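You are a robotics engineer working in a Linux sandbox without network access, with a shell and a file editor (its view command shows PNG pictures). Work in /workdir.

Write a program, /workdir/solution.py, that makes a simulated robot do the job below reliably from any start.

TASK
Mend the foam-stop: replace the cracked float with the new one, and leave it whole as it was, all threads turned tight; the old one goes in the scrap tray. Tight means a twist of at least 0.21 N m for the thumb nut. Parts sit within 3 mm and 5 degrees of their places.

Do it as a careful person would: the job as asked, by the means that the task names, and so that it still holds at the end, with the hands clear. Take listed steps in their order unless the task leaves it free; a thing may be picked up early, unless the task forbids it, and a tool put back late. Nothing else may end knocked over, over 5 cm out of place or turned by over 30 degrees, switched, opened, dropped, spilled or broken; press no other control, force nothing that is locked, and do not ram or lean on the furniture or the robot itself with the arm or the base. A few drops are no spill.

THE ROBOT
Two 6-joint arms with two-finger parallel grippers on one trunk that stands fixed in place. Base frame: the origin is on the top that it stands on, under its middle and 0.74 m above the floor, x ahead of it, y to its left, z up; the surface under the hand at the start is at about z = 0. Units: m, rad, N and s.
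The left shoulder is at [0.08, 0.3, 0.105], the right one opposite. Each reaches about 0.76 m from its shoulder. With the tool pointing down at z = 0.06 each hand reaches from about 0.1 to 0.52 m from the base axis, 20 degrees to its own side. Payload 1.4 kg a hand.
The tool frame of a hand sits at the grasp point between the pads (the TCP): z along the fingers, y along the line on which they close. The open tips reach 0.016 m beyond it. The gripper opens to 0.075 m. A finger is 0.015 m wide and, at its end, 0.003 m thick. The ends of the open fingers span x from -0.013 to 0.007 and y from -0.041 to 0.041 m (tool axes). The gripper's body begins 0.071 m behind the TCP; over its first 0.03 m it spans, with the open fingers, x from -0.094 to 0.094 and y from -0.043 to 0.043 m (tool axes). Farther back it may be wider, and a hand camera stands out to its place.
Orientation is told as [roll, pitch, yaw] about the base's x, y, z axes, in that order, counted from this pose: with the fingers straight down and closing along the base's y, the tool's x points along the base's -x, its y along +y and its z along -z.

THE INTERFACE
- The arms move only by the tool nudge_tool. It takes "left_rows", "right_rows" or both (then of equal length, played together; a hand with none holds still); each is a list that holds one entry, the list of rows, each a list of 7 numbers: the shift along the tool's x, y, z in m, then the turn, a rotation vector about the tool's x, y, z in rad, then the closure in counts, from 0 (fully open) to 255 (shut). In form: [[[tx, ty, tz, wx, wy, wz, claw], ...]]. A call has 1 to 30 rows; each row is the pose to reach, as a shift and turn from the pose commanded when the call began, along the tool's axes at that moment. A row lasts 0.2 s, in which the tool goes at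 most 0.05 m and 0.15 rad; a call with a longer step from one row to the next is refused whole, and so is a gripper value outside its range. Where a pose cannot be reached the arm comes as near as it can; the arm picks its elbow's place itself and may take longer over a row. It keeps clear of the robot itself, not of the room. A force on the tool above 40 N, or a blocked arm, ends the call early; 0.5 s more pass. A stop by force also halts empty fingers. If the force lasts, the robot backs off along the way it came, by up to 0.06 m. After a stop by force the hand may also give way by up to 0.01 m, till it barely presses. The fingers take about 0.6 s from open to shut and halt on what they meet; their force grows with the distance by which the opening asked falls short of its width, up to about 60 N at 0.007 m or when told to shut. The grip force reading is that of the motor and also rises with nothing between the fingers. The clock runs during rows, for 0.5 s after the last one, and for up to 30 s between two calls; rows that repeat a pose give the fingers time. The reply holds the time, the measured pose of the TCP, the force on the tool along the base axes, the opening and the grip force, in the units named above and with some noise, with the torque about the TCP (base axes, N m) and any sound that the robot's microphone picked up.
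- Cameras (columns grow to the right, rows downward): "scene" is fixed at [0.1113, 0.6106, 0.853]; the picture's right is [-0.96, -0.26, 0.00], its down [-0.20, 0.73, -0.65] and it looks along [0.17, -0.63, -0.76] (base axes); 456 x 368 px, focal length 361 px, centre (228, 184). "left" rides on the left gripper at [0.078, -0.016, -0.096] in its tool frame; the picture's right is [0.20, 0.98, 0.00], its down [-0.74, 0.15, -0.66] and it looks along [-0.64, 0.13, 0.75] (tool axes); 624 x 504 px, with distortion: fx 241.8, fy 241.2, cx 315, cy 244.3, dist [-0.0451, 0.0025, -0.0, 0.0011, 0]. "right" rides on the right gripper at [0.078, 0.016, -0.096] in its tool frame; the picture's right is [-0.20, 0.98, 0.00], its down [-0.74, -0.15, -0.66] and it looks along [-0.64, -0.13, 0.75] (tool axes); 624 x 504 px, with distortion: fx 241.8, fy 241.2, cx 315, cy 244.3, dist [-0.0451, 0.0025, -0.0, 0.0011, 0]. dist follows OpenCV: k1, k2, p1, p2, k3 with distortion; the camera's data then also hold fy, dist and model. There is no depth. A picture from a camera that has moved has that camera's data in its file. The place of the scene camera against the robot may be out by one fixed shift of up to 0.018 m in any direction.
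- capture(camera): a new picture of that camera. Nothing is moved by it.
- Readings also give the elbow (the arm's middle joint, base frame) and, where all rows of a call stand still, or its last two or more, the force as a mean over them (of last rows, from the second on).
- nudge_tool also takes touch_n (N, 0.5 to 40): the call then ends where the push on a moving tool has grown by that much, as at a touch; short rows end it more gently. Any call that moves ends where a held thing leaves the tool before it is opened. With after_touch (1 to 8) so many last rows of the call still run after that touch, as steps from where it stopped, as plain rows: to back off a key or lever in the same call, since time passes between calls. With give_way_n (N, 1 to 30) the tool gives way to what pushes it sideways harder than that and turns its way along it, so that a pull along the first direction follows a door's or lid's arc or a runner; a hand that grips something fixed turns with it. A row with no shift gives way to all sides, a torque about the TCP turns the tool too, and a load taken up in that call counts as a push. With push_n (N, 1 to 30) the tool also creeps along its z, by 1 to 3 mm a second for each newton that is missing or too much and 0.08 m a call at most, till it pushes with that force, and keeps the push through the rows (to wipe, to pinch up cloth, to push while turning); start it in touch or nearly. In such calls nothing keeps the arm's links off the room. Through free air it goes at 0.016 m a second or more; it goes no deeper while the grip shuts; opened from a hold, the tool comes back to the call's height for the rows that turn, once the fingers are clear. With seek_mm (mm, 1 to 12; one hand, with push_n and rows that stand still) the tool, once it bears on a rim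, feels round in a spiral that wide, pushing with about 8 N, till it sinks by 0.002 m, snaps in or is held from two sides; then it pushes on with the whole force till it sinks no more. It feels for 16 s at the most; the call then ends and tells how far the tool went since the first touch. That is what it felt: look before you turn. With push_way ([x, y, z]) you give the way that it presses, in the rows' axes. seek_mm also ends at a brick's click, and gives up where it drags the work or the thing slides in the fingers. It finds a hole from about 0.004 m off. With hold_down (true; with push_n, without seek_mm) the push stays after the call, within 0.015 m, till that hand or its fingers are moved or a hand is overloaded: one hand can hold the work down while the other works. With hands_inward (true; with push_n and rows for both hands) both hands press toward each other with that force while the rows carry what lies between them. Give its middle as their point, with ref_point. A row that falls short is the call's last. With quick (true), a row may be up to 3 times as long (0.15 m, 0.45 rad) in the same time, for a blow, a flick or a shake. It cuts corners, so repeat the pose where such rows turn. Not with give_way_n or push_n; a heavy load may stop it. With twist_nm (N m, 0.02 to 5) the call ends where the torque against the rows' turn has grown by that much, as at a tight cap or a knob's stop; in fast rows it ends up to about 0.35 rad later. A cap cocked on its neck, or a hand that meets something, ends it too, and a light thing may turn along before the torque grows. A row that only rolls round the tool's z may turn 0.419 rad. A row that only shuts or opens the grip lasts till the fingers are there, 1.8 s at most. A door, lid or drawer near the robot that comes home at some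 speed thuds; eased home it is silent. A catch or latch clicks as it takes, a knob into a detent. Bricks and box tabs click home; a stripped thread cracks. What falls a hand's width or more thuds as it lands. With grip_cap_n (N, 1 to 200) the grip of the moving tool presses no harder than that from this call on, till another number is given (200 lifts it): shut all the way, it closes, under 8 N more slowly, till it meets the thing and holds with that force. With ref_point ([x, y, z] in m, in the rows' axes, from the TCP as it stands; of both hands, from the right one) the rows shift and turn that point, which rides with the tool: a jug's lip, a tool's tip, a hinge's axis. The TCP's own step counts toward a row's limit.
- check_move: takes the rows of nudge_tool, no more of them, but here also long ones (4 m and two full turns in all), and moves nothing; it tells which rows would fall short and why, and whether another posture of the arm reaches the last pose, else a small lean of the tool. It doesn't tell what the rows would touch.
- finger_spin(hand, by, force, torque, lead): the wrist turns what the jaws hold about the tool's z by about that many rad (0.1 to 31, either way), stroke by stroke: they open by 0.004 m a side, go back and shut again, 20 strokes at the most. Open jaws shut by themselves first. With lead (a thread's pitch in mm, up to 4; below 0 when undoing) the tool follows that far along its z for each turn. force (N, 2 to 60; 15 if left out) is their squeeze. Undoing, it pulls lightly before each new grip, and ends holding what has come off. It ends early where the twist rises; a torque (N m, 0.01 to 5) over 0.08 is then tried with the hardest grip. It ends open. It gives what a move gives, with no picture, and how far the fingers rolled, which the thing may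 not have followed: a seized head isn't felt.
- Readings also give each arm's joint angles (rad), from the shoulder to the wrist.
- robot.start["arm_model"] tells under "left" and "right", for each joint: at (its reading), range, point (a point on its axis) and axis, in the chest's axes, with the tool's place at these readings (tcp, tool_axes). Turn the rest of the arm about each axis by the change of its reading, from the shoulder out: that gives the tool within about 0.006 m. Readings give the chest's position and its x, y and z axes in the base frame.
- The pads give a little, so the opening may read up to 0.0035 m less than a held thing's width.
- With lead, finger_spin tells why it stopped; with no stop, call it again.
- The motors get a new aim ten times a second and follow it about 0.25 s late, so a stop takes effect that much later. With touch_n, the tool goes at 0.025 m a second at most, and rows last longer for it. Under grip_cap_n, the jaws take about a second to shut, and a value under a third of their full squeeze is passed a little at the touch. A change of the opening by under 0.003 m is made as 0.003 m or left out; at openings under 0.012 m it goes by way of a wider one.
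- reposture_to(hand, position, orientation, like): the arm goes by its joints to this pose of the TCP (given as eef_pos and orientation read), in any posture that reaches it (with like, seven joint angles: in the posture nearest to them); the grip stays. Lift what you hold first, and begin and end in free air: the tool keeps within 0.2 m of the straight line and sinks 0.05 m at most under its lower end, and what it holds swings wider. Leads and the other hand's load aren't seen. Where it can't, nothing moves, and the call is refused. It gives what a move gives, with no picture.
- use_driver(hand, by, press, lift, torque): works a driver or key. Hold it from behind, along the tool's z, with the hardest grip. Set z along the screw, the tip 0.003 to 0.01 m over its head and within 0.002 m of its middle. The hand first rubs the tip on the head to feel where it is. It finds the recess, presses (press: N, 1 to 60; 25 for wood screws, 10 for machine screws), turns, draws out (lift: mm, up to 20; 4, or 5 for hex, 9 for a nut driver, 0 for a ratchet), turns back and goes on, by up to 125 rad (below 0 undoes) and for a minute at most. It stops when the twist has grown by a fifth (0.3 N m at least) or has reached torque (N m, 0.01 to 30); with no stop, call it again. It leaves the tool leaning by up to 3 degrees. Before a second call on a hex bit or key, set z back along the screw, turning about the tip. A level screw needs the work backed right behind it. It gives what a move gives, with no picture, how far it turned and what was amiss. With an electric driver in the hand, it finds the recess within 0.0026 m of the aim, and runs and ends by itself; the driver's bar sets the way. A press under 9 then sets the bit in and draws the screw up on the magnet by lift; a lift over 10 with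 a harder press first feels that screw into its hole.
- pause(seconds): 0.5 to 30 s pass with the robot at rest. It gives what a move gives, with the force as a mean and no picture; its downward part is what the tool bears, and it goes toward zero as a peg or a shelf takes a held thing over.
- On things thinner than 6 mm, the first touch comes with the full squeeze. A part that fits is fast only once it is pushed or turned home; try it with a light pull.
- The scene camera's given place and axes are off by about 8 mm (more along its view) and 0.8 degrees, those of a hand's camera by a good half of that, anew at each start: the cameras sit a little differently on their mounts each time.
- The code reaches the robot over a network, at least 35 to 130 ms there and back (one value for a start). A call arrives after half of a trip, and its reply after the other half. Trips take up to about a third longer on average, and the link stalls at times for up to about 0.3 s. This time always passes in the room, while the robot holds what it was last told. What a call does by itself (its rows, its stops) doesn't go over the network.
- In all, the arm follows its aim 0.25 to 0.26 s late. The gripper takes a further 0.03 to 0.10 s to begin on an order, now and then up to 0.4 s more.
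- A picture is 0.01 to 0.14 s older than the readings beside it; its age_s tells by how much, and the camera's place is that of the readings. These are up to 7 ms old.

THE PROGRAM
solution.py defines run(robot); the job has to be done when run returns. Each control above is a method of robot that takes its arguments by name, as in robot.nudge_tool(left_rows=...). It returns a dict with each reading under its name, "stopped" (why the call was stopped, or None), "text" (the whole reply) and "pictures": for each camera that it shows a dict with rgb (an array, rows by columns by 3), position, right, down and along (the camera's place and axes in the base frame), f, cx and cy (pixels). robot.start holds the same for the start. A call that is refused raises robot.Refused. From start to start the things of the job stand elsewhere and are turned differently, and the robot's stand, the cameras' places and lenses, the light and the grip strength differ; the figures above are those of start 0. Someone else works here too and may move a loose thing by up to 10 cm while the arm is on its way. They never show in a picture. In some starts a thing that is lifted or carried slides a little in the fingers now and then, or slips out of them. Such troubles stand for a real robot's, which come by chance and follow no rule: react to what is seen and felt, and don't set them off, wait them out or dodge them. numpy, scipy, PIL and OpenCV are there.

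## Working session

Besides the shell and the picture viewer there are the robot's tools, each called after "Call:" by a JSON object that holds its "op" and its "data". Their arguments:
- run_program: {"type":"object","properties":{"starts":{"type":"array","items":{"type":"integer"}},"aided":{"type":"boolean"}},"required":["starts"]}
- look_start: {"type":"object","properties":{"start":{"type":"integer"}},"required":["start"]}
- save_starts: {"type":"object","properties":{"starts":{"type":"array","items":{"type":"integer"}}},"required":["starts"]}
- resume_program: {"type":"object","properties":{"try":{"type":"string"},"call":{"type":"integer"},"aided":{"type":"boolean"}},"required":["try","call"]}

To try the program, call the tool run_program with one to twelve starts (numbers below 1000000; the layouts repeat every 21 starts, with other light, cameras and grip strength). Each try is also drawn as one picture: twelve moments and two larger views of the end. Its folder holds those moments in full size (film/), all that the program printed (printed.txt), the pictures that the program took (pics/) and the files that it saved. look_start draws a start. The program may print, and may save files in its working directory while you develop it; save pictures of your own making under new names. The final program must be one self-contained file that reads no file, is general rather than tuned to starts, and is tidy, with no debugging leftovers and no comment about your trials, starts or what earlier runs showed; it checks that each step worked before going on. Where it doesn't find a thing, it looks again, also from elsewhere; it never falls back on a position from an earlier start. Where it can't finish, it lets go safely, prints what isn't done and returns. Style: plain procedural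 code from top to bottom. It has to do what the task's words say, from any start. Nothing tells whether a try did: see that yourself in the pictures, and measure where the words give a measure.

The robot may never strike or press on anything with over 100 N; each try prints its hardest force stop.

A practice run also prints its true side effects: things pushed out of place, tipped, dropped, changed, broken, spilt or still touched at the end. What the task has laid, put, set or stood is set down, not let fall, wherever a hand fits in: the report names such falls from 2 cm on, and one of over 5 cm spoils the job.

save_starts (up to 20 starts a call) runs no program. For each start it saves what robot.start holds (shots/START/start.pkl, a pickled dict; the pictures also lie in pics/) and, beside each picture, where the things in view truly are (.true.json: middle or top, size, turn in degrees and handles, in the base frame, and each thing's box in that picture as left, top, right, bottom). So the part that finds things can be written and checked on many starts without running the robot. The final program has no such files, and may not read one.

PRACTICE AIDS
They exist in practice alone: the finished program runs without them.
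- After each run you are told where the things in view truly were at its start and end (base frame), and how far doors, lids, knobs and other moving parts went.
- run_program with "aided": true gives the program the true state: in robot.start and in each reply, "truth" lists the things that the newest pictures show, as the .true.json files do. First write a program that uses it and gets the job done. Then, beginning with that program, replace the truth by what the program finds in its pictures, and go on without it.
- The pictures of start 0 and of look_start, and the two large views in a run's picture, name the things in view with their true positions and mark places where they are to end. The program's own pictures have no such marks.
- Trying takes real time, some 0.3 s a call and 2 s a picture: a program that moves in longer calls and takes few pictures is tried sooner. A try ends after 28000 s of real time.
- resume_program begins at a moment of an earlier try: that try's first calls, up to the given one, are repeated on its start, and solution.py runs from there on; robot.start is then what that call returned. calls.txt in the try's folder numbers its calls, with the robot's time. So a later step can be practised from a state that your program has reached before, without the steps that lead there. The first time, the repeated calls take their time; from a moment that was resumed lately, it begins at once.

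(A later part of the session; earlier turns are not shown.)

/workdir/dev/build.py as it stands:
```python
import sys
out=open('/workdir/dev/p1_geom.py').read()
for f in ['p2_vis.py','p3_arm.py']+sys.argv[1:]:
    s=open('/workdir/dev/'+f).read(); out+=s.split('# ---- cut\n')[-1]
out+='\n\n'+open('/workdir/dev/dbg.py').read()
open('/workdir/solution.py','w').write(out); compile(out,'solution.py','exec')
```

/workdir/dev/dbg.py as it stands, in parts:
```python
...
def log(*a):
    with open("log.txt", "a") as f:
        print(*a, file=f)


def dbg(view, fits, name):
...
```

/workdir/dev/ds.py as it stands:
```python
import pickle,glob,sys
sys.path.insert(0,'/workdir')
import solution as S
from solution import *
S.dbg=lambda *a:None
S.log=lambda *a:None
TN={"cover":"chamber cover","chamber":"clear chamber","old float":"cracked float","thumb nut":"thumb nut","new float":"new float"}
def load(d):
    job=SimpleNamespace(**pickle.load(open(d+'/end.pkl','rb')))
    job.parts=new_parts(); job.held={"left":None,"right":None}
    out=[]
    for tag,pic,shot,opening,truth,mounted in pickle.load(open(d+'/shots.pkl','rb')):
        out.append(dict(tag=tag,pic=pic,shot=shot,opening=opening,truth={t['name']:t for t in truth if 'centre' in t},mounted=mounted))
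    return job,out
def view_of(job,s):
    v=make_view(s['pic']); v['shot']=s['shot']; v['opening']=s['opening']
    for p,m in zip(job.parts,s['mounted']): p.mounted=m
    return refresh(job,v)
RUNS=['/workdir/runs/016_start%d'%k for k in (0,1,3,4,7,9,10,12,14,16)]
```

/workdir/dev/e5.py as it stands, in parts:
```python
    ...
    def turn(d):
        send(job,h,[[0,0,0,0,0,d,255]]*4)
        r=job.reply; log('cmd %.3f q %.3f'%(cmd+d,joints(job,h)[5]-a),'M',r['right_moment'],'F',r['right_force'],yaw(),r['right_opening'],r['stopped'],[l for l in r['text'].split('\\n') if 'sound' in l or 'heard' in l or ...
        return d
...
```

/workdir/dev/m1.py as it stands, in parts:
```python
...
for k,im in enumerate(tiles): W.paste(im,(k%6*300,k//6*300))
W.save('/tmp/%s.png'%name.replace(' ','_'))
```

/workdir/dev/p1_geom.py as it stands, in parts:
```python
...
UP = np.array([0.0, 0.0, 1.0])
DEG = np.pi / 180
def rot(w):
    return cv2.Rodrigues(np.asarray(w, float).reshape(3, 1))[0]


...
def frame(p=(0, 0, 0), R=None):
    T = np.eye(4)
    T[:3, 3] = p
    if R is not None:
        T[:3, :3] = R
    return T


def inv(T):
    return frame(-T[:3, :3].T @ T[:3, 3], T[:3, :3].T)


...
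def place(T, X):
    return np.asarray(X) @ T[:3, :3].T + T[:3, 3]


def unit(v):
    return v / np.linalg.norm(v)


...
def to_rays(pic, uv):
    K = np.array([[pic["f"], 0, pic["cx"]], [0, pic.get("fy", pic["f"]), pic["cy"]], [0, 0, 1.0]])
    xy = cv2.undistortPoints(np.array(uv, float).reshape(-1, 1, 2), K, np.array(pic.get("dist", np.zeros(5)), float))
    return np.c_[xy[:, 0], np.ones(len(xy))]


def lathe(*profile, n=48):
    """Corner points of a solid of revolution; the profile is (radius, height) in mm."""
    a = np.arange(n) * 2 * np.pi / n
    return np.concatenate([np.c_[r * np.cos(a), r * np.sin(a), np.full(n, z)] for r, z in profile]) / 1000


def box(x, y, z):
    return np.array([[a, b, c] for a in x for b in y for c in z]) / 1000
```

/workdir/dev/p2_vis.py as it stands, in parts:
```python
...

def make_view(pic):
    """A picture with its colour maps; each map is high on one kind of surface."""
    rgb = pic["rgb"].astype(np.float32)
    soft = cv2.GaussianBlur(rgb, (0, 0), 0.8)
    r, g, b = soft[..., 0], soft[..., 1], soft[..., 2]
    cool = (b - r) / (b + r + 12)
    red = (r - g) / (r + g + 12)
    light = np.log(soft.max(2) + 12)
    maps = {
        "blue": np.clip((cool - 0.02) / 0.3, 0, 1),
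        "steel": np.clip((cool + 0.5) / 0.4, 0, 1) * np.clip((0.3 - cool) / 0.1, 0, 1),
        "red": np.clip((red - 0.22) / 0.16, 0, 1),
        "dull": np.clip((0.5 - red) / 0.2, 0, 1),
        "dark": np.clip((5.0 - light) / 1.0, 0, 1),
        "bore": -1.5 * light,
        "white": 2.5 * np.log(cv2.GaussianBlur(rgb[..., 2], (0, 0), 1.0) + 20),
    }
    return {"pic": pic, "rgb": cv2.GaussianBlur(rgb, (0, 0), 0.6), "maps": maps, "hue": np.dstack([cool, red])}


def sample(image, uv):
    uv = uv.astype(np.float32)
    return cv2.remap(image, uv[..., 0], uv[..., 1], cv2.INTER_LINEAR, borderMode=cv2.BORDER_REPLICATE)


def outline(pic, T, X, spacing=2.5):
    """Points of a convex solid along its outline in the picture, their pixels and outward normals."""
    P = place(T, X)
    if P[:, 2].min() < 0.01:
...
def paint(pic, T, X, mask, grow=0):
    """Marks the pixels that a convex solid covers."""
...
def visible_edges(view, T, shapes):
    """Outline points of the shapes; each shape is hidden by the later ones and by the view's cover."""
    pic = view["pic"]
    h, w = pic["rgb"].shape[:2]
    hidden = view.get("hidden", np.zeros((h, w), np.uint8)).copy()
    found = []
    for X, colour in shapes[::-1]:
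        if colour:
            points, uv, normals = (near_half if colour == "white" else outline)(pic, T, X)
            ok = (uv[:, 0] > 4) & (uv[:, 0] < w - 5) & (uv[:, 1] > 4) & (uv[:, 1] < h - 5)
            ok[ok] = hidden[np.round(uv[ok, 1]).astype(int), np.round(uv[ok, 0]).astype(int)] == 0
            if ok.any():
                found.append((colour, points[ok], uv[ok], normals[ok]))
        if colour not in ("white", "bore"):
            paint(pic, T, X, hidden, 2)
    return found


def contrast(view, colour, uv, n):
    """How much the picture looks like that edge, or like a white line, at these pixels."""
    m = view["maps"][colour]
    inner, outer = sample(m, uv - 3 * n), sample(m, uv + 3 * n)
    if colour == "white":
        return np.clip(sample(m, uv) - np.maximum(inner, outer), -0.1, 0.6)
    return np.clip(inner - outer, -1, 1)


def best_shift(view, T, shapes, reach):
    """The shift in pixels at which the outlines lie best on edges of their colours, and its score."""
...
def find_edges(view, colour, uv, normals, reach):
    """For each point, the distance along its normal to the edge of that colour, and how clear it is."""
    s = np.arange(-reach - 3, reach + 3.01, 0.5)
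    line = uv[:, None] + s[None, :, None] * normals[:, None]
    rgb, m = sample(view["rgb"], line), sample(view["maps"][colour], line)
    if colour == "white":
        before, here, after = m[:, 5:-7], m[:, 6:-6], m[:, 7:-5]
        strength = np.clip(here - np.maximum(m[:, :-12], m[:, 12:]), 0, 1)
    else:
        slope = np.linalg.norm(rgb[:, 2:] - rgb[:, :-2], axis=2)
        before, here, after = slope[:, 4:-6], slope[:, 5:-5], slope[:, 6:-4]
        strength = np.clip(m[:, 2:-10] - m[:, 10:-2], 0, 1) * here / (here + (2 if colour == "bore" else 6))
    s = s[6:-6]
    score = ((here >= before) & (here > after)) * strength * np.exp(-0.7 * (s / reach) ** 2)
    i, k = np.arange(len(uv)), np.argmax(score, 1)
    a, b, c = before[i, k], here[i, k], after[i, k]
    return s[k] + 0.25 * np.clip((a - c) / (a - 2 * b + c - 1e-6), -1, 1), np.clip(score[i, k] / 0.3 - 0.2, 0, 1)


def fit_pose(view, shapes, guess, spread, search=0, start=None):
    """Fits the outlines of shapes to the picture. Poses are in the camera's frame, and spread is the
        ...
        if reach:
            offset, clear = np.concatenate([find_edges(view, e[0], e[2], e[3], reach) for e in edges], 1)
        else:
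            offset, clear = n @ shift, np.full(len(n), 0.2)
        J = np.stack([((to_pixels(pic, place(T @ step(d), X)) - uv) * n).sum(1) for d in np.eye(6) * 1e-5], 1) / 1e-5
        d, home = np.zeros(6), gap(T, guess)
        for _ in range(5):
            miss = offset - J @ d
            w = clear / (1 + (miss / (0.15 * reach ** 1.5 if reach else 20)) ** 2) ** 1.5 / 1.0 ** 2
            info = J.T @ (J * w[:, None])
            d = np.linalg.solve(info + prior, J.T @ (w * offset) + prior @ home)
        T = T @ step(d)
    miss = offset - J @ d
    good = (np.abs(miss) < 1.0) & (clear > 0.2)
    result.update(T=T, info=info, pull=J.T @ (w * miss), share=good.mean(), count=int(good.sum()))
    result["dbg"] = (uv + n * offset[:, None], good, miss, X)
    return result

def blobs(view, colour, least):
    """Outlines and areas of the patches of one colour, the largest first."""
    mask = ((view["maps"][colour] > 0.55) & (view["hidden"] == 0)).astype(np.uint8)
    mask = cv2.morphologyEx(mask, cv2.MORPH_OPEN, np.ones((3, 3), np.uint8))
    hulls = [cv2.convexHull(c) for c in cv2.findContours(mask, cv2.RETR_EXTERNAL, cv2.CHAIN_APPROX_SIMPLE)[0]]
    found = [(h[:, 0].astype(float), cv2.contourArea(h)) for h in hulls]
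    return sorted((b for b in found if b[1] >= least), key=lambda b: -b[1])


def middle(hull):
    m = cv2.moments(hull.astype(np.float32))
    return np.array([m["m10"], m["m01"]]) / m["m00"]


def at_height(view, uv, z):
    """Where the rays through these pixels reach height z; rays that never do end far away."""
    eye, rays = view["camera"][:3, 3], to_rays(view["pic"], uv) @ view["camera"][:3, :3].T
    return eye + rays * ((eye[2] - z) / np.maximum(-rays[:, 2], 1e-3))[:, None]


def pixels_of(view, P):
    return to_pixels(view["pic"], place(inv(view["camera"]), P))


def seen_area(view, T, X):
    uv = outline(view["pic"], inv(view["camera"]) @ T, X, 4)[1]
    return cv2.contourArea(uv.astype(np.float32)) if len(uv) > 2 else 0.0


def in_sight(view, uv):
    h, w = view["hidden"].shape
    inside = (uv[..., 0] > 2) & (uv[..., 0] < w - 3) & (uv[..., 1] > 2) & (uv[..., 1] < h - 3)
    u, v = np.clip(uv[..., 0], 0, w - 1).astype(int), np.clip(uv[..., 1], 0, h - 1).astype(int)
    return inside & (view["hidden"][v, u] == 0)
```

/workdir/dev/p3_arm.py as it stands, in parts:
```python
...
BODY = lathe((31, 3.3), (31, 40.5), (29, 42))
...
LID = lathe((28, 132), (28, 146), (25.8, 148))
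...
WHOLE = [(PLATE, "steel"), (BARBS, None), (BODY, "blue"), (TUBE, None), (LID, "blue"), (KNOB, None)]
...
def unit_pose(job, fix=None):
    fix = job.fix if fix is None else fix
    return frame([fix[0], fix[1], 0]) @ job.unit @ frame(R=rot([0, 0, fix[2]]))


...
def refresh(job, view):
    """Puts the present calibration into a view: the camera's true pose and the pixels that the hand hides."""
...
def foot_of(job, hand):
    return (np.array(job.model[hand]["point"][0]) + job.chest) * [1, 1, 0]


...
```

```bash
cd /workdir/dev
python3 - <<'E'
s=open('p2_vis.py').read()
a=s.index('def make_view'); b=s.index('def sample')
s=s[:a]+'''def make_view(pic):
    """A picture with its colour maps; each map is high on one kind of surface."""
    rgb = pic["rgb"].astype(np.float32)
    soft = cv2.GaussianBlur(rgb, (0, 0), 0.8)
    r, g, b = soft[..., 0], soft[..., 1], soft[..., 2]
    cool = (b - r) / (b + r + 12)
    red = (r - g) / (r + g + 12)
    light = np.log(soft.max(2) + 12)
    warm = np.log((r + 8) / (g + 8))
    yellow = np.log((g + 8) / (b + 8)) - 2 * warm
    wood = (warm > 0.15) & (warm < 0.5) & (np.abs(yellow) < 0.4) & (r > 65)
    if wood.any():
        warm, yellow = warm - np.median(warm[wood]), yellow - np.median(yellow[wood])
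    maps = {
        "blue": np.clip((cool - 0.02) / 0.3, 0, 1),
        "steel": np.clip((cool + 0.5) / 0.4, 0, 1) * np.clip((0.3 - cool) / 0.1, 0, 1),
        "red": np.clip((red - 0.22) / 0.16, 0, 1),
        "ochre": np.clip(yellow / 0.55, 0, 1) * (warm > -0.05) * (warm < 0.3) * (r > 40),
        "dark": np.clip((5.0 - light) / 1.0, 0, 1),
        "pale": np.clip(-warm / 0.2, 0, 1),
        "bore": -1.5 * light,
        "rim": light,
        "white": 2.5 * np.log(cv2.GaussianBlur(rgb[..., 2], (0, 0), 1.0) + 20),
    }
    return {"pic": pic, "rgb": cv2.GaussianBlur(rgb, (0, 0), 0.6), "maps": maps}


'''+s[b:]
s=s.replace('''    """Outline points of the shapes; each shape is hidden by the later ones and by the view's cover."""''','''    """Outline points of the shapes; each solid is hidden by the later ones and by the view's cover.
    A bore or rim is a circle on an end face, and white is a painted ring."""''')
s=s.replace('''        if colour:
            points, uv''','''        if colour in ("bore", "rim") and (inv(T)[2, 3] - X[0, 2]) * np.sign(X[0, 2] - 0.001) < 0.02:
            continue
        if colour:
            points, uv''')
s=s.replace('''if colour not in ("white", "bore"):''','''if colour not in ("white", "bore", "rim"):''')
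s=s.replace('''    return np.clip(inner - outer, -1, 1)
''','''    return 0 * inner if colour == "rim" else np.clip(inner - outer, -1, 1)
''')
s=s.replace('''        strength = np.clip(m[:, 2:-10] - m[:, 10:-2], 0, 1) * here / (here + (2 if colour == "bore" else 6))''','''        change = np.abs(m[:, 4:-8] - m[:, 8:-4]) if colour == "rim" else m[:, 2:-10] - m[:, 10:-2]
        strength = np.clip(change, 0, 1) * here / (here + (2 if colour == "bore" else 6))''')
s=s.replace("** 1.5 / 1.0 ** 2","** 1.5")
a=s.index('def blobs'); b=s.index('def middle')
s=s[:a]+'''def blobs(view, colour, least, level=0.55):
    """Outlines and areas of the patches of one colour, the largest first."""
    mask = ((view["maps"][colour] > level) & (view["hidden"] == 0)).astype(np.uint8)
    mask = cv2.morphologyEx(mask, cv2.MORPH_OPEN, np.ones((3, 3), np.uint8))
    hulls = [cv2.convexHull(c) for c in cv2.findContours(mask, cv2.RETR_EXTERNAL, cv2.CHAIN_APPROX_SIMPLE)[0]]
    found = [(h[:, 0].astype(float), cv2.contourArea(h)) for h in hulls]
    return sorted((b for b in found if b[1] >= least), key=lambda b: -b[1])


'''+s[b:]
open('p2_vis.py','w').write(s)
E
cat > p4_parts.py <<'E'
from p3_arm import *
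# ---- cut

ROD_TOP = 0.162
TRAY = np.concatenate([lathe((7, 0), (9, 30), n=16) + [x, y, 0] for x in (-0.056, 0.056) for y in (-0.041, 0.041)])
CELLS = np.dstack(np.meshgrid(np.arange(0.2, 0.7, 0.01), np.arange(-0.65, 0.3, 0.01), 0.0, indexing="ij"))


def new_parts():
    """The loose parts, each with its origin under its middle; sizes in mm. tips are the angles from upright at
    which it can rest, seat is its height on the foam-stop, grip the height on it at which the pads take it,
    tilt the usual lean of the hand and width the opening that holds it."""
    def part(name, colour, profile, marks, tips, seat, grip, tilt, width):
        solid, (radius, height) = lathe(*profile), np.max(profile, 0) / 1000
        shapes = [(solid, colour)] * bool(colour) + [(lathe((r, z), n=96), kind) for r, z, kind in marks]
        return SimpleNamespace(name=name, colour=colour, solid=solid, shapes=shapes, radius=radius, height=height,
                               tips=np.array(tips) * DEG, seat=seat / 1000, grip=grip / 1000, tilt=tilt * DEG,
                               width=width / 1000, pose=None, mounted=name != "new float")
    barrel = [(12.5, 0), (16.5, 5), (16.5, 35), (12.5, 40)]
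    bores = [(4.5, 0, "bore"), (4.5, 40, "bore")]
    return [part("thumb nut", "dark", [(9, 0), (15.6, 8), (15.6, 19), (15, 20)],
                 [(3.5, 0, "bore"), (3.5, 20, "bore"), (9, 0, "rim"), (15, 20, "rim")],
                 [0, 180, 90, 52], 154, 15.5, 9, 31),
            part("cover", "blue", [(21, 0), (28, 7), (28, 21), (25.8, 23)], [(3.5, 0, "bore"), (3.5, 23, "bore")],
                 [0, 180, 90], 125, 16.5, 15, 55.2),
            part("chamber", None, [(26.5, 0), (26.5, 90)], [(26.7, 12, "white"), (26.7, 78, "white")],
                 [0, 90], 42, 75, 25, 51.8),
            part("old float", "ochre", barrel, bores, [0, 90], 50, 29, 45, 32.2),
            part("new float", "red", barrel, bores, [0, 90], 50, 31, 30, 32)]


def resting(part, p, heading=0.0, tip=0.0):
    """Pose of a part that rests on the surface with its middle over p, tipped toward the heading."""
    R = rot([0, 0, heading]) @ rot([0, tip, 0])
    return frame(p - R[:, 2] * [1, 1, 0] * part.height / 2 - (part.solid @ R[2]).min() * UP, R)


def lie_of(part, P):
    """The place, heading and tip of the resting pose that is nearest to pose P."""
    tip = part.tips[np.argmin(np.abs(part.tips - np.arccos(np.clip(P[2, 2], -1, 1))))]
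    return place(P, UP * part.height / 2) * [1, 1, 0], np.arctan2(P[1, 2], P[0, 2]), tip


def spot_of(part):
    return lie_of(part, part.pose)[0]


def is_level(tip):
    """Whether a part that is tipped so rests on one of its ends."""
    return abs(np.sin(tip)) < 0.1


def lies(part, turns):
    """Headings and tips in which a part may rest, with so many headings to a half turn."""
    half = np.arange(turns) * np.pi / turns
    whole = half if len(part.tips) == 2 else np.r_[half, half + np.pi]
    return [(heading, tip) for tip in part.tips for heading in ([0.0] if is_level(tip) else whole)]


def unit_shapes(job):
    """The foam-stop as it now stands."""
    nut, cover, chamber = job.parts[:3]
    return WHOLE[:3 + chamber.mounted + cover.mounted + nut.mounted]


def reach_of(job, hand, p):
    return np.linalg.norm((np.asarray(p) - foot_of(job, hand))[..., :2], axis=-1)


def unit_guesses(job, view):
    """Poses of the foam-stop, in the camera's frame, that put its lid and its body on two blue patches."""
    patches = [(unit(to_rays(view["pic"], middle(hull))[0]), area) for hull, area in blobs(view, "blue", 150)[:10]]
    axes = view["camera"][:3, :3].T
    for (lid, lid_area), (body, body_area) in permutations(patches, 2):
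        across, guesses = unit(np.cross(lid, body)), []
        if abs(across @ axes[:, 2]) > 0.2:
            continue
        for lean in np.arange(-6, 7, 2) * DEG:
            up = rot(across * lean) @ unit(axes[:, 2] - across * (across @ axes[:, 2]))
            far = np.linalg.lstsq(np.c_[lid, -body], 0.117 * up, rcond=None)[0]
            x = unit(np.cross(axes[:, 1], up))
            T = frame(far[0] * lid - 0.14 * up, np.c_[x, np.cross(up, x), up])
            W = view["camera"] @ T
            if far.min() > 0.05 and abs(W[2, 3]) < 0.04 and reach_of(job, "right", W[:3, 3]) < 0.45:
                if 0.5 < lid_area / (seen_area(view, W, LID) + 1) < 2 and body_area > 0.3 * seen_area(view, W, BODY):
                    guesses.append(T)
        if guesses:
            yield max(guesses, key=lambda T: best_shift(view, T, WHOLE[2:], 8)[1])


def guess_unit(job, view):
    """The foam-stop's pose in the picture of a hand that isn't calibrated yet, or None."""
    plate, fits = [WHOLE[0]] + [(X, None) for X, _ in WHOLE[1:]], []
    for T in unit_guesses(job, view):
        T = fit_pose(view, WHOLE[2:], T, [0.02, 0.02, 0.02, 0.05, 0.05, 0.01], 8)["T"]
        turned = [T @ frame(R=rot([0, 0, a])) for a in np.arange(-90, 90, 6) * DEG]
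        for T in sorted(turned, key=lambda T: -best_shift(view, T, plate, 6)[1])[:3]:
            fits.append(fit_pose(view, WHOLE, T, [0.02, 0.02, 0.02, 0.05, 0.05, 0.08], 6))
    fits = [f for f in fits if f["share"] > 0.6 and f["count"] >= 100]
    dbg(view, max(fits, key=lambda f: f["count"]) if fits else {}, "guess unit")
    return max(fits, key=lambda f: f["count"])["T"] if fits else None


def table_view(job, view):
    """The view with the foam-stop and whatever the hand holds marked as hidden."""
    hidden, hand = refresh(job, view)["hidden"].copy(), view["shot"]["hand"]
    for X, _ in unit_shapes(job)[2:]:
        paint(view["pic"], inv(view["camera"]) @ unit_pose(job), X, hidden, 3)
    if job.held[hand]:
        paint(view["pic"], view["tool"] @ job.held[hand][1], job.held[hand][0].solid, hidden, 8)
    return dict(view, hidden=hidden)


def fit_resting(view, part, P, search):
    """Fits a part that rests near pose P. Returns how well it fits (0: not at all) and its pose."""
    heading, tip = lie_of(part, P)[1:]
    axes = np.kron(np.eye(2), P[:3, :3].T)
    doubt = [0.008, 0.008, 0.001] + ([0.01, 0.01, 1e-4] if is_level(tip) else [0.03, 0.03, 0.25])
    fit = fit_pose(view, part.shapes, inv(view["camera"]) @ P, axes @ np.diag(doubt) ** 2 @ axes.T, search)
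    F = view["camera"] @ fit["T"]
    found = resting(part, *lie_of(part, F))
    off = place(F, UP * part.height / 2) - place(found, UP * part.height / 2)
    _, uv, n = outline(view["pic"], fit["T"], part.solid)
    FITS.append((fit, tip, off))
    if fit["share"] < 0.5 or fit["count"] < 22 or not -0.004 < off[2] < 0.007:
        return 0.0, None
    if (sample(view["maps"]["pale"], (uv + 5 * n)[None]) > 0.55).mean() > 0.85:
        return 0.0, None
    return fit["share"] * np.sqrt(fit["count"]), found


def blob_guesses(job, view, part):
    """Resting poses that put the part on a patch of its colour."""
    done = []
    for hull, area in sum((blobs(view, part.colour, 70, level) for level in (0.55, 0.3, 0.8)), []):
        p = at_height(view, middle(hull), part.height / 2)[0] * [1, 1, 0]
        if reach_of(job, view["shot"]["hand"], p) > 0.65 or any(np.linalg.norm(p - o) < 0.005 for o in done):
            continue
        if not 0.45 < area / (seen_area(view, resting(part, p), part.solid) + 1) < 1.6:
            continue
        done.append(p)
        scored = []
        for heading, tip in lies(part, 6):
            z = place(resting(part, p, heading, tip), part.solid)[:, 2].mean()
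            P = resting(part, at_height(view, middle(hull), z)[0] * [1, 1, 0], heading, tip)
            scored.append((best_shift(view, inv(view["camera"]) @ P, part.shapes[:1], 4)[1], tip, P))
        for tip in part.tips:
            yield from [s[2] for s in sorted(scored, key=lambda s: -s[0]) if s[1] == tip][:3]


def ring_guesses(job, view, part):
    """Resting poses in which the chamber's white rings lie on thin bright lines."""
    white, foot = view["maps"]["white"], foot_of(job, view["shot"]["hand"])
    lines = np.clip(cv2.morphologyEx(white, cv2.MORPH_TOPHAT, np.ones((7, 7), np.uint8)) - 0.15, 0, 0.4)
    lines = cv2.GaussianBlur(cv2.dilate(lines * (view["hidden"] == 0), np.ones((3, 3), np.uint8)), (0, 0), 1.5)
    grid = np.arange(-0.6, 0.6, 0.004)
    spots = foot + np.dstack(np.meshgrid(grid, grid, 0.0)).reshape(-1, 3)
    uv = pixels_of(view, spots + 0.03 * UP)
    busy = sample(cv2.blur(lines, (41, 41)), uv.reshape(len(grid), -1, 2)).ravel()
    spots = spots[in_sight(view, uv) & (reach_of(job, view["shot"]["hand"], spots) < 0.6) & (busy > 0.002)][:30000]
    rings, found = lathe(*[(26.7, z) for z in (12, 78, 4, 22, 68, 86)], n=14), []
    for heading, tip in lies(part, 14) if len(spots) else []:
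        uv = pixels_of(view, spots[:, None] + place(resting(part, np.zeros(3), heading, tip), rings))
        seen = (sample(lines, uv) * in_sight(view, uv)).reshape(len(spots), 6, -1).mean(2)
        score = seen[:, :2].mean(1) + seen[:, :2].min(1) - 2 * seen[:, 2:].mean(1)
        for _ in range(3):
            found.append((score.max(), resting(part, spots[np.argmax(score)], heading, tip)))
            score[np.linalg.norm(spots - spots[np.argmax(score)], axis=1) < 0.03] = 0
    return [P for score, P in sorted(found, key=lambda f: -f[0])[:10] if score > 0.03]


def spot_part(job, view, part):
    """The pose in which a picture shows a part resting on the table, or None."""
    view = table_view(job, view)
    FITS.clear()
    fits = [fit_resting(view, part, P, 6) for P in (blob_guesses if part.colour else ring_guesses)(job, view, part)]
    if part.pose is not None:
        score, P = fit_resting(view, part, part.pose, 14)
        fits.append((1.05 * score, P))
    dbg(view, max([f[0] for f in FITS], key=lambda f: f["share"] * np.sqrt(f["count"]), default={}), part.name)
    return max(fits, key=lambda f: f[0], default=(0, None))[1]


def spot_tray(job, view):
    """The scrap tray's pose as a picture shows it, or None."""
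    view = table_view(job, view)
    for hull, area in blobs(view, "red", 800):
        centre, _, angle = cv2.minAreaRect(at_height(view, hull, 0.02)[:, :2].astype(np.float32))
        p = np.r_[centre, 0]
        if reach_of(job, "left", p) > 0.6 or not 0.4 < area / (seen_area(view, frame(p), TRAY) + 1) < 1.6:
            continue
        fits = [fit_pose(view, [(TRAY, "red")], inv(view["camera"]) @ frame(p, rot([0, 0, (angle + a) * DEG])),
                         [0.02, 0.02, 0.003, 0.02, 0.02, 0.3], 12) for a in (0, 90, 30, 60, 120, 150)]
        fit = max(fits, key=lambda f: f["count"])
        dbg(view, fit, "tray")
        if fit["share"] > 0.5 and fit["count"] >= 40:
            return view["camera"] @ fit["T"]
    return None
E
echo 'FITS = []' >> dbg.py
python3 build.py p4_parts.py
cat > t1.py <<'E'
from ds import *
import time,multiprocessing as mp
name=sys.argv[1]
def one(d):
    job,shots=load(d); part=[p for p in job.parts if p.name==name][0]; res=[]
    for k,s in enumerate(shots):
        if s['tag'] not in ('out','near '+name): continue
        if s['tag']=='out' and not any(TN[name] in q['truth'] for q in shots if q['tag']=='out'): continue
        v=view_of(job,s); t=s['truth'].get(TN[name])
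        if part.mounted: continue
        t0=time.time(); P=spot_part(job,v,part); dt=time.time()-t0
        vis=False; dist=0
        if t:
            c=np.array(t['centre']); u=pixels_of(v,c[None]); tv=table_view(job,v)
            vis=in_sight(tv,pixels_of(v,c+box([-12,12],[-12,12],[-8,8]))).mean()>0.9; dist=np.linalg.norm(c-v['camera'][:3,3])
        best=max(S.FITS,key=lambda f:f[0]['share']*np.sqrt(f[0]['count']),default=None)
        b=(round(best[0]['share'],2),best[0]['count'],round(best[1]/DEG),round(best[2][2]*1000,1)) if best else None
        if P is None: r='miss' if vis and dist<0.55 else 'none'; e=0
        else:
            p,h,tip=lie_of(part,P); e=np.linalg.norm(p[:2]-t['centre'][:2])*1000 if t else 999
            tt=t['tilt'] if t else 0
            if len(part.tips)==2: tt=min(tt,180-tt)
            r='FALSE' if e>25 else 'tip' if abs(tip/DEG-tt)>25 else 'ok'
        res.append((r,d[-2:],k,s['tag'][:4],s['shot']['hand'][0],'d%.2f'%dist,t['tilt'] if t else None,'e%.1f'%e,b,'%.1fs'%dt))
    return res
with mp.Pool(8) as p: R=sum(p.map(one,RUNS),[])
from collections import Counter
print(name,Counter((r[3],r[0]) for r in R), 'time',max(float(r[-1][:-1]) for r in R))
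for tag in ('near','out'):
    e=[float(r[7][1:]) for r in R if r[0]=='ok' and r[3]==tag]; sh=[r[8][0] for r in R if r[0]=='ok' and r[3]==tag]
    if e: print(tag,'err',np.percentile(e,[50,90,100]),'share',np.percentile(sh,[0,10,50]))
for r in [r for r in R if r[0] not in('ok','none')][:int(sys.argv[2]) if len(sys.argv)>2 else 14]: print(*r)
E
nproc; export OMP_NUM_THREADS=1 OPENBLAS_NUM_THREADS=1; for n in "thumb nut" cover "new float" "old float" chamber; do python3 t1.py "$n"; done
```

```text
2
thumb nut Counter({('out', 'none'): 54, ('out', 'FALSE'): 47, ('near', 'ok'): 42, ('out', 'ok'): 39, ('near', 'tip'): 8, ('out', 'tip'): 4}) time 5.9
near err [ 4.85  9.1  11.7 ] share [0.62 0.69 0.72]
out err [ 5.5  9.7 16.8] share [0.6  0.73 0.81]
FALSE t0 14 out r d0.40 0 e531.3 (np.float64(0.74), 34, 90, np.float64(0.2)) 1.9s
FALSE t0 15 out r d0.46 0 e538.4 (np.float64(0.58), 36, 52, np.float64(0.2)) 3.6s
FALSE t0 16 out r d0.38 0 e523.3 (np.float64(0.8), 33, 52, np.float64(0.1)) 2.2s
FALSE t0 17 out r d0.40 0 e657.6 (np.float64(0.66), 33, 52, np.float64(0.1)) 2.0s
FALSE t0 25 out l d0.71 0 e535.8 (np.float64(0.57), 34, 52, np.float64(0.1)) 3.3s
FALSE t0 28 out l d0.87 0 e954.7 (np.float64(0.52), 55, 52, np.float64(0.1)) 5.2s
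FALSE t1 25 out r d0.40 0 e522.2 (np.float64(0.75), 38, 52, np.float64(0.0)) 2.3s
FALSE t1 34 out l d0.83 0 e505.3 (np.float64(0.64), 29, 90, np.float64(0.0)) 1.3s
FALSE t1 35 out l d0.79 0 e502.1 (np.float64(0.54), 31, 52, np.float64(0.0)) 2.5s
FALSE t1 37 out l d0.91 0 e1006.4 (np.float64(0.56), 65, 52, np.float64(0.1)) 2.9s
FALSE t3 21 out r d0.00 None e999.0 (np.float64(0.56), 34, 90, np.float64(0.1)) 3.3s
FALSE t3 23 out r d0.00 None e999.0 (np.float64(0.68), 30, 90, np.float64(0.1)) 3.3s
FALSE t3 32 out l d0.00 None e999.0 (np.float64(0.65), 30, 52, np.float64(0.0)) 1.9s
FALSE t3 33 out l d0.00 None e999.0 (np.float64(0.83), 30, 90, np.float64(0.0)) 2.5s
cover Counter({('out', 'none'): 102, ('near', 'ok'): 47, ('out', 'ok'): 37, ('out', 'FALSE'): 3, ('near', 'tip'): 3, ('out', 'miss'): 1, ('out', 'tip'): 1}) time 1.4
near err [3.6 6.8 8.8] share [0.71 0.83 0.95]
out err [ 4.3   7.72 12.6 ] share [0.62 0.79 0.96]
FALSE t0 17 out r d0.34 0 e391.8 (np.float64(0.58), 28, 90, np.float64(0.0)) 0.3s
FALSE t1 23 out r d0.43 0 e332.0 (np.float64(0.55), 36, 0, np.float64(-0.3)) 0.4s
FALSE t3 23 out r d0.35 0 e320.4 (np.float64(0.61), 25, 90, np.float64(-0.0)) 0.4s
tip t7 6 near r d0.18 180 e2.6 (np.float64(1.0), 136, 0, np.float64(-2.7)) 0.6s
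tip t7 9 near r d0.21 180 e3.8 (np.float64(1.0), 94, 0, np.float64(-1.6)) 0.3s
miss t7 27 out r d0.33 180 e0.0 (np.float64(0.49), 25, 90, np.float64(-0.3)) 0.4s
tip t7 29 out r d0.29 180 e2.6 (np.float64(0.73), 69, 0, np.float64(-0.8)) 0.6s
tip 14 9 near r d0.21 180 e3.8 (np.float64(1.0), 98, 0, np.float64(-2.1)) 0.2s
new float Counter({('out', 'none'): 91, ('out', 'ok'): 46, ('near', 'ok'): 21, ('out', 'miss'): 5, ('near', 'miss'): 4, ('near', 'FALSE'): 1, ('out', 'tip'): 1, ('out', 'FALSE'): 1}) time 0.7
near err [3.4 7.1 8.2] share [0.7  0.76 0.91]
out err [ 3.25  8.45 23.7 ] share [0.5  0.72 0.9 ]
miss t4 17 out r d0.42 90 e0.0 (np.float64(0.49), 23, 90, np.float64(0.2)) 0.2s
miss t7 19 near r d0.23 0 e0.0 (np.float64(0.45), 30, 90, np.float64(0.2)) 0.6s
miss t7 20 near r d0.15 0 e0.0 (np.float64(0.54), 26, 0, np.float64(0.2)) 0.6s
FALSE t7 21 near r d0.15 0 e405.0 (np.float64(0.61), 33, 0, np.float64(-0.1)) 0.3s
miss t7 22 near r d0.15 0 e0.0 (np.float64(0.31), 28, 0, np.float64(0.1)) 0.4s
miss t7 23 near r d0.19 0 e0.0 (np.float64(0.43), 27, 90, np.float64(-0.2)) 0.3s
miss t7 26 out r d0.35 0 e0.0 (np.float64(0.45), 25, 90, np.float64(-0.0)) 0.3s
miss t7 27 out r d0.32 0 e0.0 (np.float64(0.42), 39, 90, np.float64(0.1)) 0.2s
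miss t7 28 out r d0.32 0 e0.0 (np.float64(0.6), 18, 0, np.float64(-0.1)) 0.5s
tip t7 29 out r d0.27 0 e10.8 (np.float64(0.58), 39, 90, np.float64(-0.1)) 0.4s
miss t7 30 out r d0.33 0 e0.0 (np.float64(0.4), 29, 90, np.float64(0.1)) 0.1s
FALSE 10 25 out l d0.66 0 e28.0 (np.float64(0.85), 44, 0, np.float64(-0.4)) 0.3s
old float Counter({('out', 'none'): 77, ('out', 'ok'): 66, ('near', 'ok'): 30, ('near', 'miss'): 2, ('out', 'miss'): 1}) time 2.4
near err [2.2  3.97 4.9 ] share [0.56 0.64 0.83]
out err [ 3.5   9.65 12.6 ] share [0.52 0.63 0.78]
miss t9 16 near l d0.17 90 e0.0 (np.float64(0.25), 16, 90, np.float64(-0.2)) 1.1s
miss 10 11 near l d0.17 90 e0.0 (np.float64(0.44), 42, 90, np.float64(-0.0)) 0.2s
miss 12 32 out l d0.41 90 e0.0 (np.float64(0.5), 19, 90, np.float64(0.1)) 1.5s
chamber Counter({('out', 'none'): 87, ('out', 'FALSE'): 28, ('out', 'ok'): 26, ('near', 'ok'): 17, ('near', 'miss'): 9, ('out', 'miss'): 3, ('near', 'tip'): 2, ('near', 'FALSE'): 2}) time 9.0
near err [1.4  2.68 3.5 ] share [0.64 0.7  0.9 ]
out err [ 3.   6.2 12.9] share [0.72 0.78 0.9 ]
FALSE t0 24 out l d0.00 None e999.0 (np.float64(0.74), 58, 90, np.float64(-1.1)) 6.7s
miss t1 11 near r d0.17 90 e0.0 (np.float64(1.0), 72, 90, np.float64(-4.3)) 2.4s
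FALSE t1 23 out r d0.34 90 e67.3 (np.float64(0.59), 46, 90, np.float64(-0.7)) 3.4s
FALSE t1 32 out l d0.61 90 e251.6 (np.float64(0.72), 56, 90, np.float64(-1.3)) 7.2s
FALSE t1 33 out l d0.51 90 e241.3 (np.float64(0.56), 44, 90, np.float64(-0.5)) 5.0s
FALSE t1 34 out l d0.61 90 e29.5 (np.float64(0.82), 62, 90, np.float64(2.3)) 5.4s
FALSE t1 36 out l d0.65 90 e521.6 (np.float64(0.5), 37, 90, np.float64(0.3)) 3.3s
FALSE t3 20 out r d0.43 90 e227.6 (np.float64(0.54), 42, 90, np.float64(-1.3)) 7.4s
FALSE t3 30 out l d0.74 90 e354.7 (np.float64(0.72), 56, 90, np.float64(-1.5)) 7.5s
FALSE t3 31 out l d0.64 90 e349.0 (np.float64(0.51), 39, 90, np.float64(0.5)) 3.5s
FALSE t4 27 out l d0.63 90 e168.9 (np.float64(0.74), 58, 90, np.float64(-1.3)) 6.6s
FALSE t4 28 out l d0.54 90 e167.6 (np.float64(0.53), 40, 90, np.float64(0.6)) 4.4s
miss t7 11 near r d0.15 0 e0.0 (np.float64(0.49), 34, 90, np.float64(-2.1)) 2.0s
FALSE t7 25 out r d0.34 0 e312.8 (np.float64(0.61), 46, 90, np.float64(-0.9)) 5.1s
```

```bash
cd /workdir/dev; python3 - <<'E'
s=open('p2_vis.py').read()
s=s.replace('''        "pale": np.clip(-warm / 0.2, 0, 1),
''','''        "wood": ((warm > -0.11) & (np.abs(yellow) < 0.5) & (r > 65) | (red > 0.3) & (r > 65)).astype(np.float32),
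''')
open('p2_vis.py','w').write(s)
s=open('p4_parts.py').read()
s=s.replace('''    if (sample(view["maps"]["pale"], (uv + 5 * n)[None]) > 0.55).mean() > 0.85:
        return 0.0, None
''','''    around = (uv + 5 * n)[in_sight(view, uv + 5 * n)]
    if len(around) == 0 or sample(view["maps"]["wood"], around[None]).mean() < 0.4:
        return 0.0, None
''').replace("not -0.004 < off[2] < 0.007","abs(off[2]) > 0.007")
open('p4_parts.py','w').write(s)
E
python3 build.py p4_parts.py
cat > t2.py <<'E'
from ds import *
from collections import defaultdict
name=sys.argv[1]; R=defaultdict(list); Z=defaultdict(list)
for d in RUNS:
    job,shots=load(d); part=[p for p in job.parts if p.name==name][0]
    for s in shots:
        t=s['truth'].get(TN[name])
        if s['tag']!='near '+name or not t or t['tilt'] not in (0,180) or t['centre'][2]>0.03: continue
        v=table_view(job,view_of(job,s)); tip=t['tilt']*DEG
        P=resting(part,np.array(t['centre'])*[1,1,0],0,tip)
        f=fit_pose(v,part.shapes,inv(v['camera'])@P,[.008,.008,.0002,.005,.005,1e-4],14)
        f2=fit_pose(v,part.shapes,f['T'],[.008,.008,.01,.005,.005,1e-4],0)
        Z[t['tilt']].append(((v['camera']@f2['T'])[2,3]-P[2,3])*1000)
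        f=f2; T=f['T']
        for colour,X,uv,n in visible_edges(v,T,part.shapes):
            off,cl=find_edges(v,colour,uv,n,4)
            mm=place(T,X)[:,2]/v['pic']['f']*1000
            for x,o,c,m in zip(X,off,cl,mm):
                R[(t['tilt'],colour,round(np.hypot(*x[:2])*1000),round(x[2]*1000))].append((o*m,c))
for k in sorted(R):
    a=np.array(R[k]); g=a[a[:,1]>0.2,0]
    if len(a)>40 and len(g): print(k,len(a),'found %.2f'%(len(g)/len(a)),'median %.2f'%np.median(g),'iqr',np.percentile(g,[25,75]))
for k in Z: print(k,'z',np.median(Z[k]),np.std(Z[k]),len(Z[k]))
E
export OMP_NUM_THREADS=1 OPENBLAS_NUM_THREADS=1; python3 t2.py "thumb nut"; python3 t2.py cover;  python3 t2.py "old float"
```

```text
(0, 'bore', 3, 20) 496 found 0.99 median -0.37 iqr [-0.77  0.15]
(0, 'dark', 15, 20) 327 found 1.00 median -0.01 iqr [-0.12  0.08]
(0, 'dark', 16, 8) 822 found 0.99 median -0.05 iqr [-0.32  0.14]
(0, 'dark', 16, 19) 965 found 1.00 median -0.15 iqr [-0.4   0.11]
(0, 'rim', 15, 20) 2088 found 0.88 median 0.15 iqr [-0.13  0.68]
(180, 'bore', 3, 0) 127 found 1.00 median 0.18 iqr [-0.52  0.55]
(180, 'dark', 16, 8) 287 found 1.00 median 0.07 iqr [-0.2   0.32]
(180, 'dark', 16, 19) 192 found 0.98 median -0.18 iqr [-0.79  0.09]
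(180, 'rim', 9, 0) 322 found 0.71 median 0.14 iqr [-0.03  0.75]
0 z 0.4910639097518085 2.3186476640913303 40
180 z 1.4977221696055447 2.294297411720128 10
(0, 'blue', 26, 23) 177 found 1.00 median 0.08 iqr [-0.02  0.2 ]
(0, 'blue', 28, 7) 1284 found 0.84 median -0.03 iqr [-0.22  0.08]
(0, 'blue', 28, 21) 2428 found 1.00 median 0.01 iqr [-0.09  0.1 ]
(0, 'bore', 3, 23) 497 found 1.00 median -0.21 iqr [-0.36 -0.03]
(180, 'blue', 28, 7) 629 found 1.00 median 0.03 iqr [-0.02  0.13]
(180, 'blue', 28, 21) 307 found 0.85 median -0.05 iqr [-0.2   0.03]
(180, 'bore', 3, 0) 128 found 1.00 median 0.02 iqr [-0.29  0.35]
0 z 0.19387188419948964 1.3076057261905403 40
180 z 0.5323121653880054 1.2615813151394049 10
(0, 'bore', 4, 40) 252 found 1.00 median -0.64 iqr [-1.17  0.16]
(0, 'ochre', 12, 40) 92 found 0.86 median 0.01 iqr [-0.04  0.11]
(0, 'ochre', 16, 5) 347 found 0.99 median -0.02 iqr [-0.15  0.09]
(0, 'ochre', 16, 35) 408 found 0.97 median -0.01 iqr [-0.1   0.11]
0 z 1.5989668188861605 1.623327640564744 16
```

```bash
cd /workdir/dev; export OMP_NUM_THREADS=1 OPENBLAS_NUM_THREADS=1; sed -i 's/mp.Pool(8)/mp.Pool(2)/; s/b=(round(best\[0\]\[.share.\],2),best\[0\]\[.count.\],round(best\[1\]\/DEG),round(best\[2\]\[2\]\*1000,1))/b="sh %.2f n %d tip %.0f dz %.1f"%(best[0]["share"],best[0]["count"],best[1]\/DEG,best[2][2]*1000)/' t1.py; for n in "thumb nut" chamber; do python3 t1.py "$n" 24; done
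```

```text
thumb nut Counter({('out', 'none'): 69, ('near', 'ok'): 42, ('out', 'ok'): 39, ('out', 'FALSE'): 32, ('near', 'tip'): 8, ('out', 'tip'): 4}) time 1.4
chamber Counter({('out', 'none'): 93, ('out', 'ok'): 26, ('out', 'FALSE'): 22, ('near', 'ok'): 18, ('near', 'miss'): 8, ('out', 'miss'): 3, ('near', 'tip'): 2, ('near', 'FALSE'): 2}) time 2.1Traceback (most recent call last):
  File "/workdir/dev/t1.py", line 31, in <module>
    if e: print(tag,'err',np.percentile(e,[50,90,100]),'share',np.percentile(sh,[0,10,50]))
                                                               ~~~~~~~~~~~~~^^^^^^^^^^^^^^
    return _quantile_unchecked(
        a, q, axis, out, overwrite_input, method, keepdims, weights)
    return _ureduce(a,
                    func=_quantile_ureduce_func,
    ...<5 lines>...
                    overwrite_input=overwrite_input,
                    method=method)
    r = func(a, **kwargs)
    result = _quantile(arr,
                       quantiles=q,
    ...<2 lines>...
                       out=out,
                       weights=wgt)
    result = _lerp(previous,
                next,
                gamma,
                out=out)
    diff_b_a = subtract(b, a)
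numpy._core._exceptions._UFuncNoLoopError: ufunc 'subtract' did not contain a loop with signature matching types (dtype('<U1'), dtype('<U1')) -> None
Traceback (most recent call last):
  File "/workdir/dev/t1.py", line 31, in <module>
    if e: print(tag,'err',np.percentile(e,[50,90,100]),'share',np.percentile(sh,[0,10,50]))
                                                               ~~~~~~~~~~~~~^^^^^^^^^^^^^^
numpy._core._exceptions._UFuncNoLoopError: ufunc 'subtract' did not contain a loop with signature matching types (dtype('<U1'), dtype('<U1')) -> None
```

```bash
cd /workdir/dev; cat > t1.py <<'E'
from ds import *
import time,multiprocessing as mp
from PIL import Image,ImageDraw
name=sys.argv[1]
def one(d):
    job,shots=load(d); part=[p for p in job.parts if p.name==name][0]; res=[]
    for k,s in enumerate(shots):
        if s['tag'] not in ('out','near '+name): continue
        v=view_of(job,s); t=s['truth'].get(TN[name])
        if part.mounted: continue
        t0=time.time(); P=spot_part(job,v,part); dt=time.time()-t0
        vis=False; dist=0
        if t:
            c=np.array(t['centre']); tv=table_view(job,v)
            vis=in_sight(tv,pixels_of(v,c+box([-12,12],[-12,12],[-8,8]))).mean()>0.9; dist=np.linalg.norm(c-v['camera'][:3,3])
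        fs=[f for f in S.FITS if P is None or np.linalg.norm((v['camera']@f[0]['T']-P)[:3,3])<0.01]
        best=max(fs,key=lambda f:f[0]['share']*np.sqrt(f[0]['count']),default=None)
        b="sh %.2f n %d tip %.0f dz %.1f"%(best[0]["share"],best[0]["count"],best[1]/DEG,best[2][2]*1000) if best else ''
        if P is None: r='miss' if vis and dist<0.5 else 'none'; e=0
        else:
            p,h,tip=lie_of(part,P); e=np.linalg.norm(p[:2]-t['centre'][:2])*1000 if t else 999
            tt=t['tilt'] if t else 0
            if len(part.tips)==2: tt=min(tt,180-tt)
            r='FALSE' if e>30 else 'tip' if abs(tip/DEG-tt)>25 else 'ok'
        im=None
        if r not in('ok','none'):
            u=pixels_of(v,(place(P,UP*part.height/2) if P is not None else c)[None])[0]; w=70 if name=='chamber' else 40
            im=Image.fromarray(s['pic']['rgb']).crop((int(u[0])-w,int(u[1])-w,int(u[0])+w,int(u[1])+w)).resize((240,240),Image.BICUBIC); D=ImageDraw.Draw(im)
            if best and 'dbg' in best[0]:
                for q,g in zip(*best[0]['dbg'][:2]):
                    q=(q+0.5-np.array([int(u[0])-w,int(u[1])-w]))*120/w; D.ellipse([q[0]-1,q[1]-1,q[0]+1,q[1]+1],fill=(0,255,0) if g else (255,0,255))
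            im=im.rotate(180); D=ImageDraw.Draw(im); D.text((2,2),'%s %s %d %s d%.2f\n%s'%(r,d[-2:],k,s['tag'][:4],dist,b),fill=(255,255,0))
        res.append((r,s['tag'][:4],e,best[0]['share'] if best else 0,dt,im))
    return res
with mp.Pool(2) as p: R=sum(p.map(one,RUNS),[])
from collections import Counter
print(name,dict(Counter((r[1],r[0]) for r in R)), 'time',max(r[4] for r in R))
for tag in ('near','out'):
    a=np.array([r[2:4] for r in R if r[0]=='ok' and r[1]==tag]); print(tag,'err',np.percentile(a[:,0],[50,90,100]),'share',np.percentile(a[:,1],[0,10,50]))
T=[r[5] for r in sorted(R,key=lambda r:r[0],reverse=True) if r[5]]
if len(T)>32: T=T[:16]+T[16::max(1,(len(T)-16)//16)][:16]
W=Image.new('RGB',(240*8,240*max(1,(len(T)+7)//8)))
for k,im in enumerate(T): W.paste(im,(k%8*240,k//8*240))
W.save('/tmp/%s.png'%name.replace(' ','_'))
E
export OMP_NUM_THREADS=1 OPENBLAS_NUM_THREADS=1; for n in "thumb nut" chamber; do python3 t1.py "$n"; done
```

```text
thumb nut {('near', 'ok'): 42, ('out', 'FALSE'): 32, ('out', 'none'): 69, ('out', 'ok'): 39, ('near', 'tip'): 8, ('out', 'tip'): 4} time 1.3951401710510254
near err [ 4.85  9.15 11.74] share [0.62 0.69 0.73]
out err [ 5.49  9.72 16.81] share [0.6  0.73 0.81]
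chamber {('out', 'none'): 93, ('out', 'FALSE'): 21, ('near', 'ok'): 18, ('out', 'ok'): 27, ('near', 'miss'): 8, ('near', 'tip'): 2, ('out', 'miss'): 3, ('near', 'FALSE'): 2} time 1.9743223190307617
near err [1.42 2.92 3.53] share [0.64 0.7  0.9 ]
out err [ 2.99  7.44 29.53] share [0.72 0.78 0.89]
```

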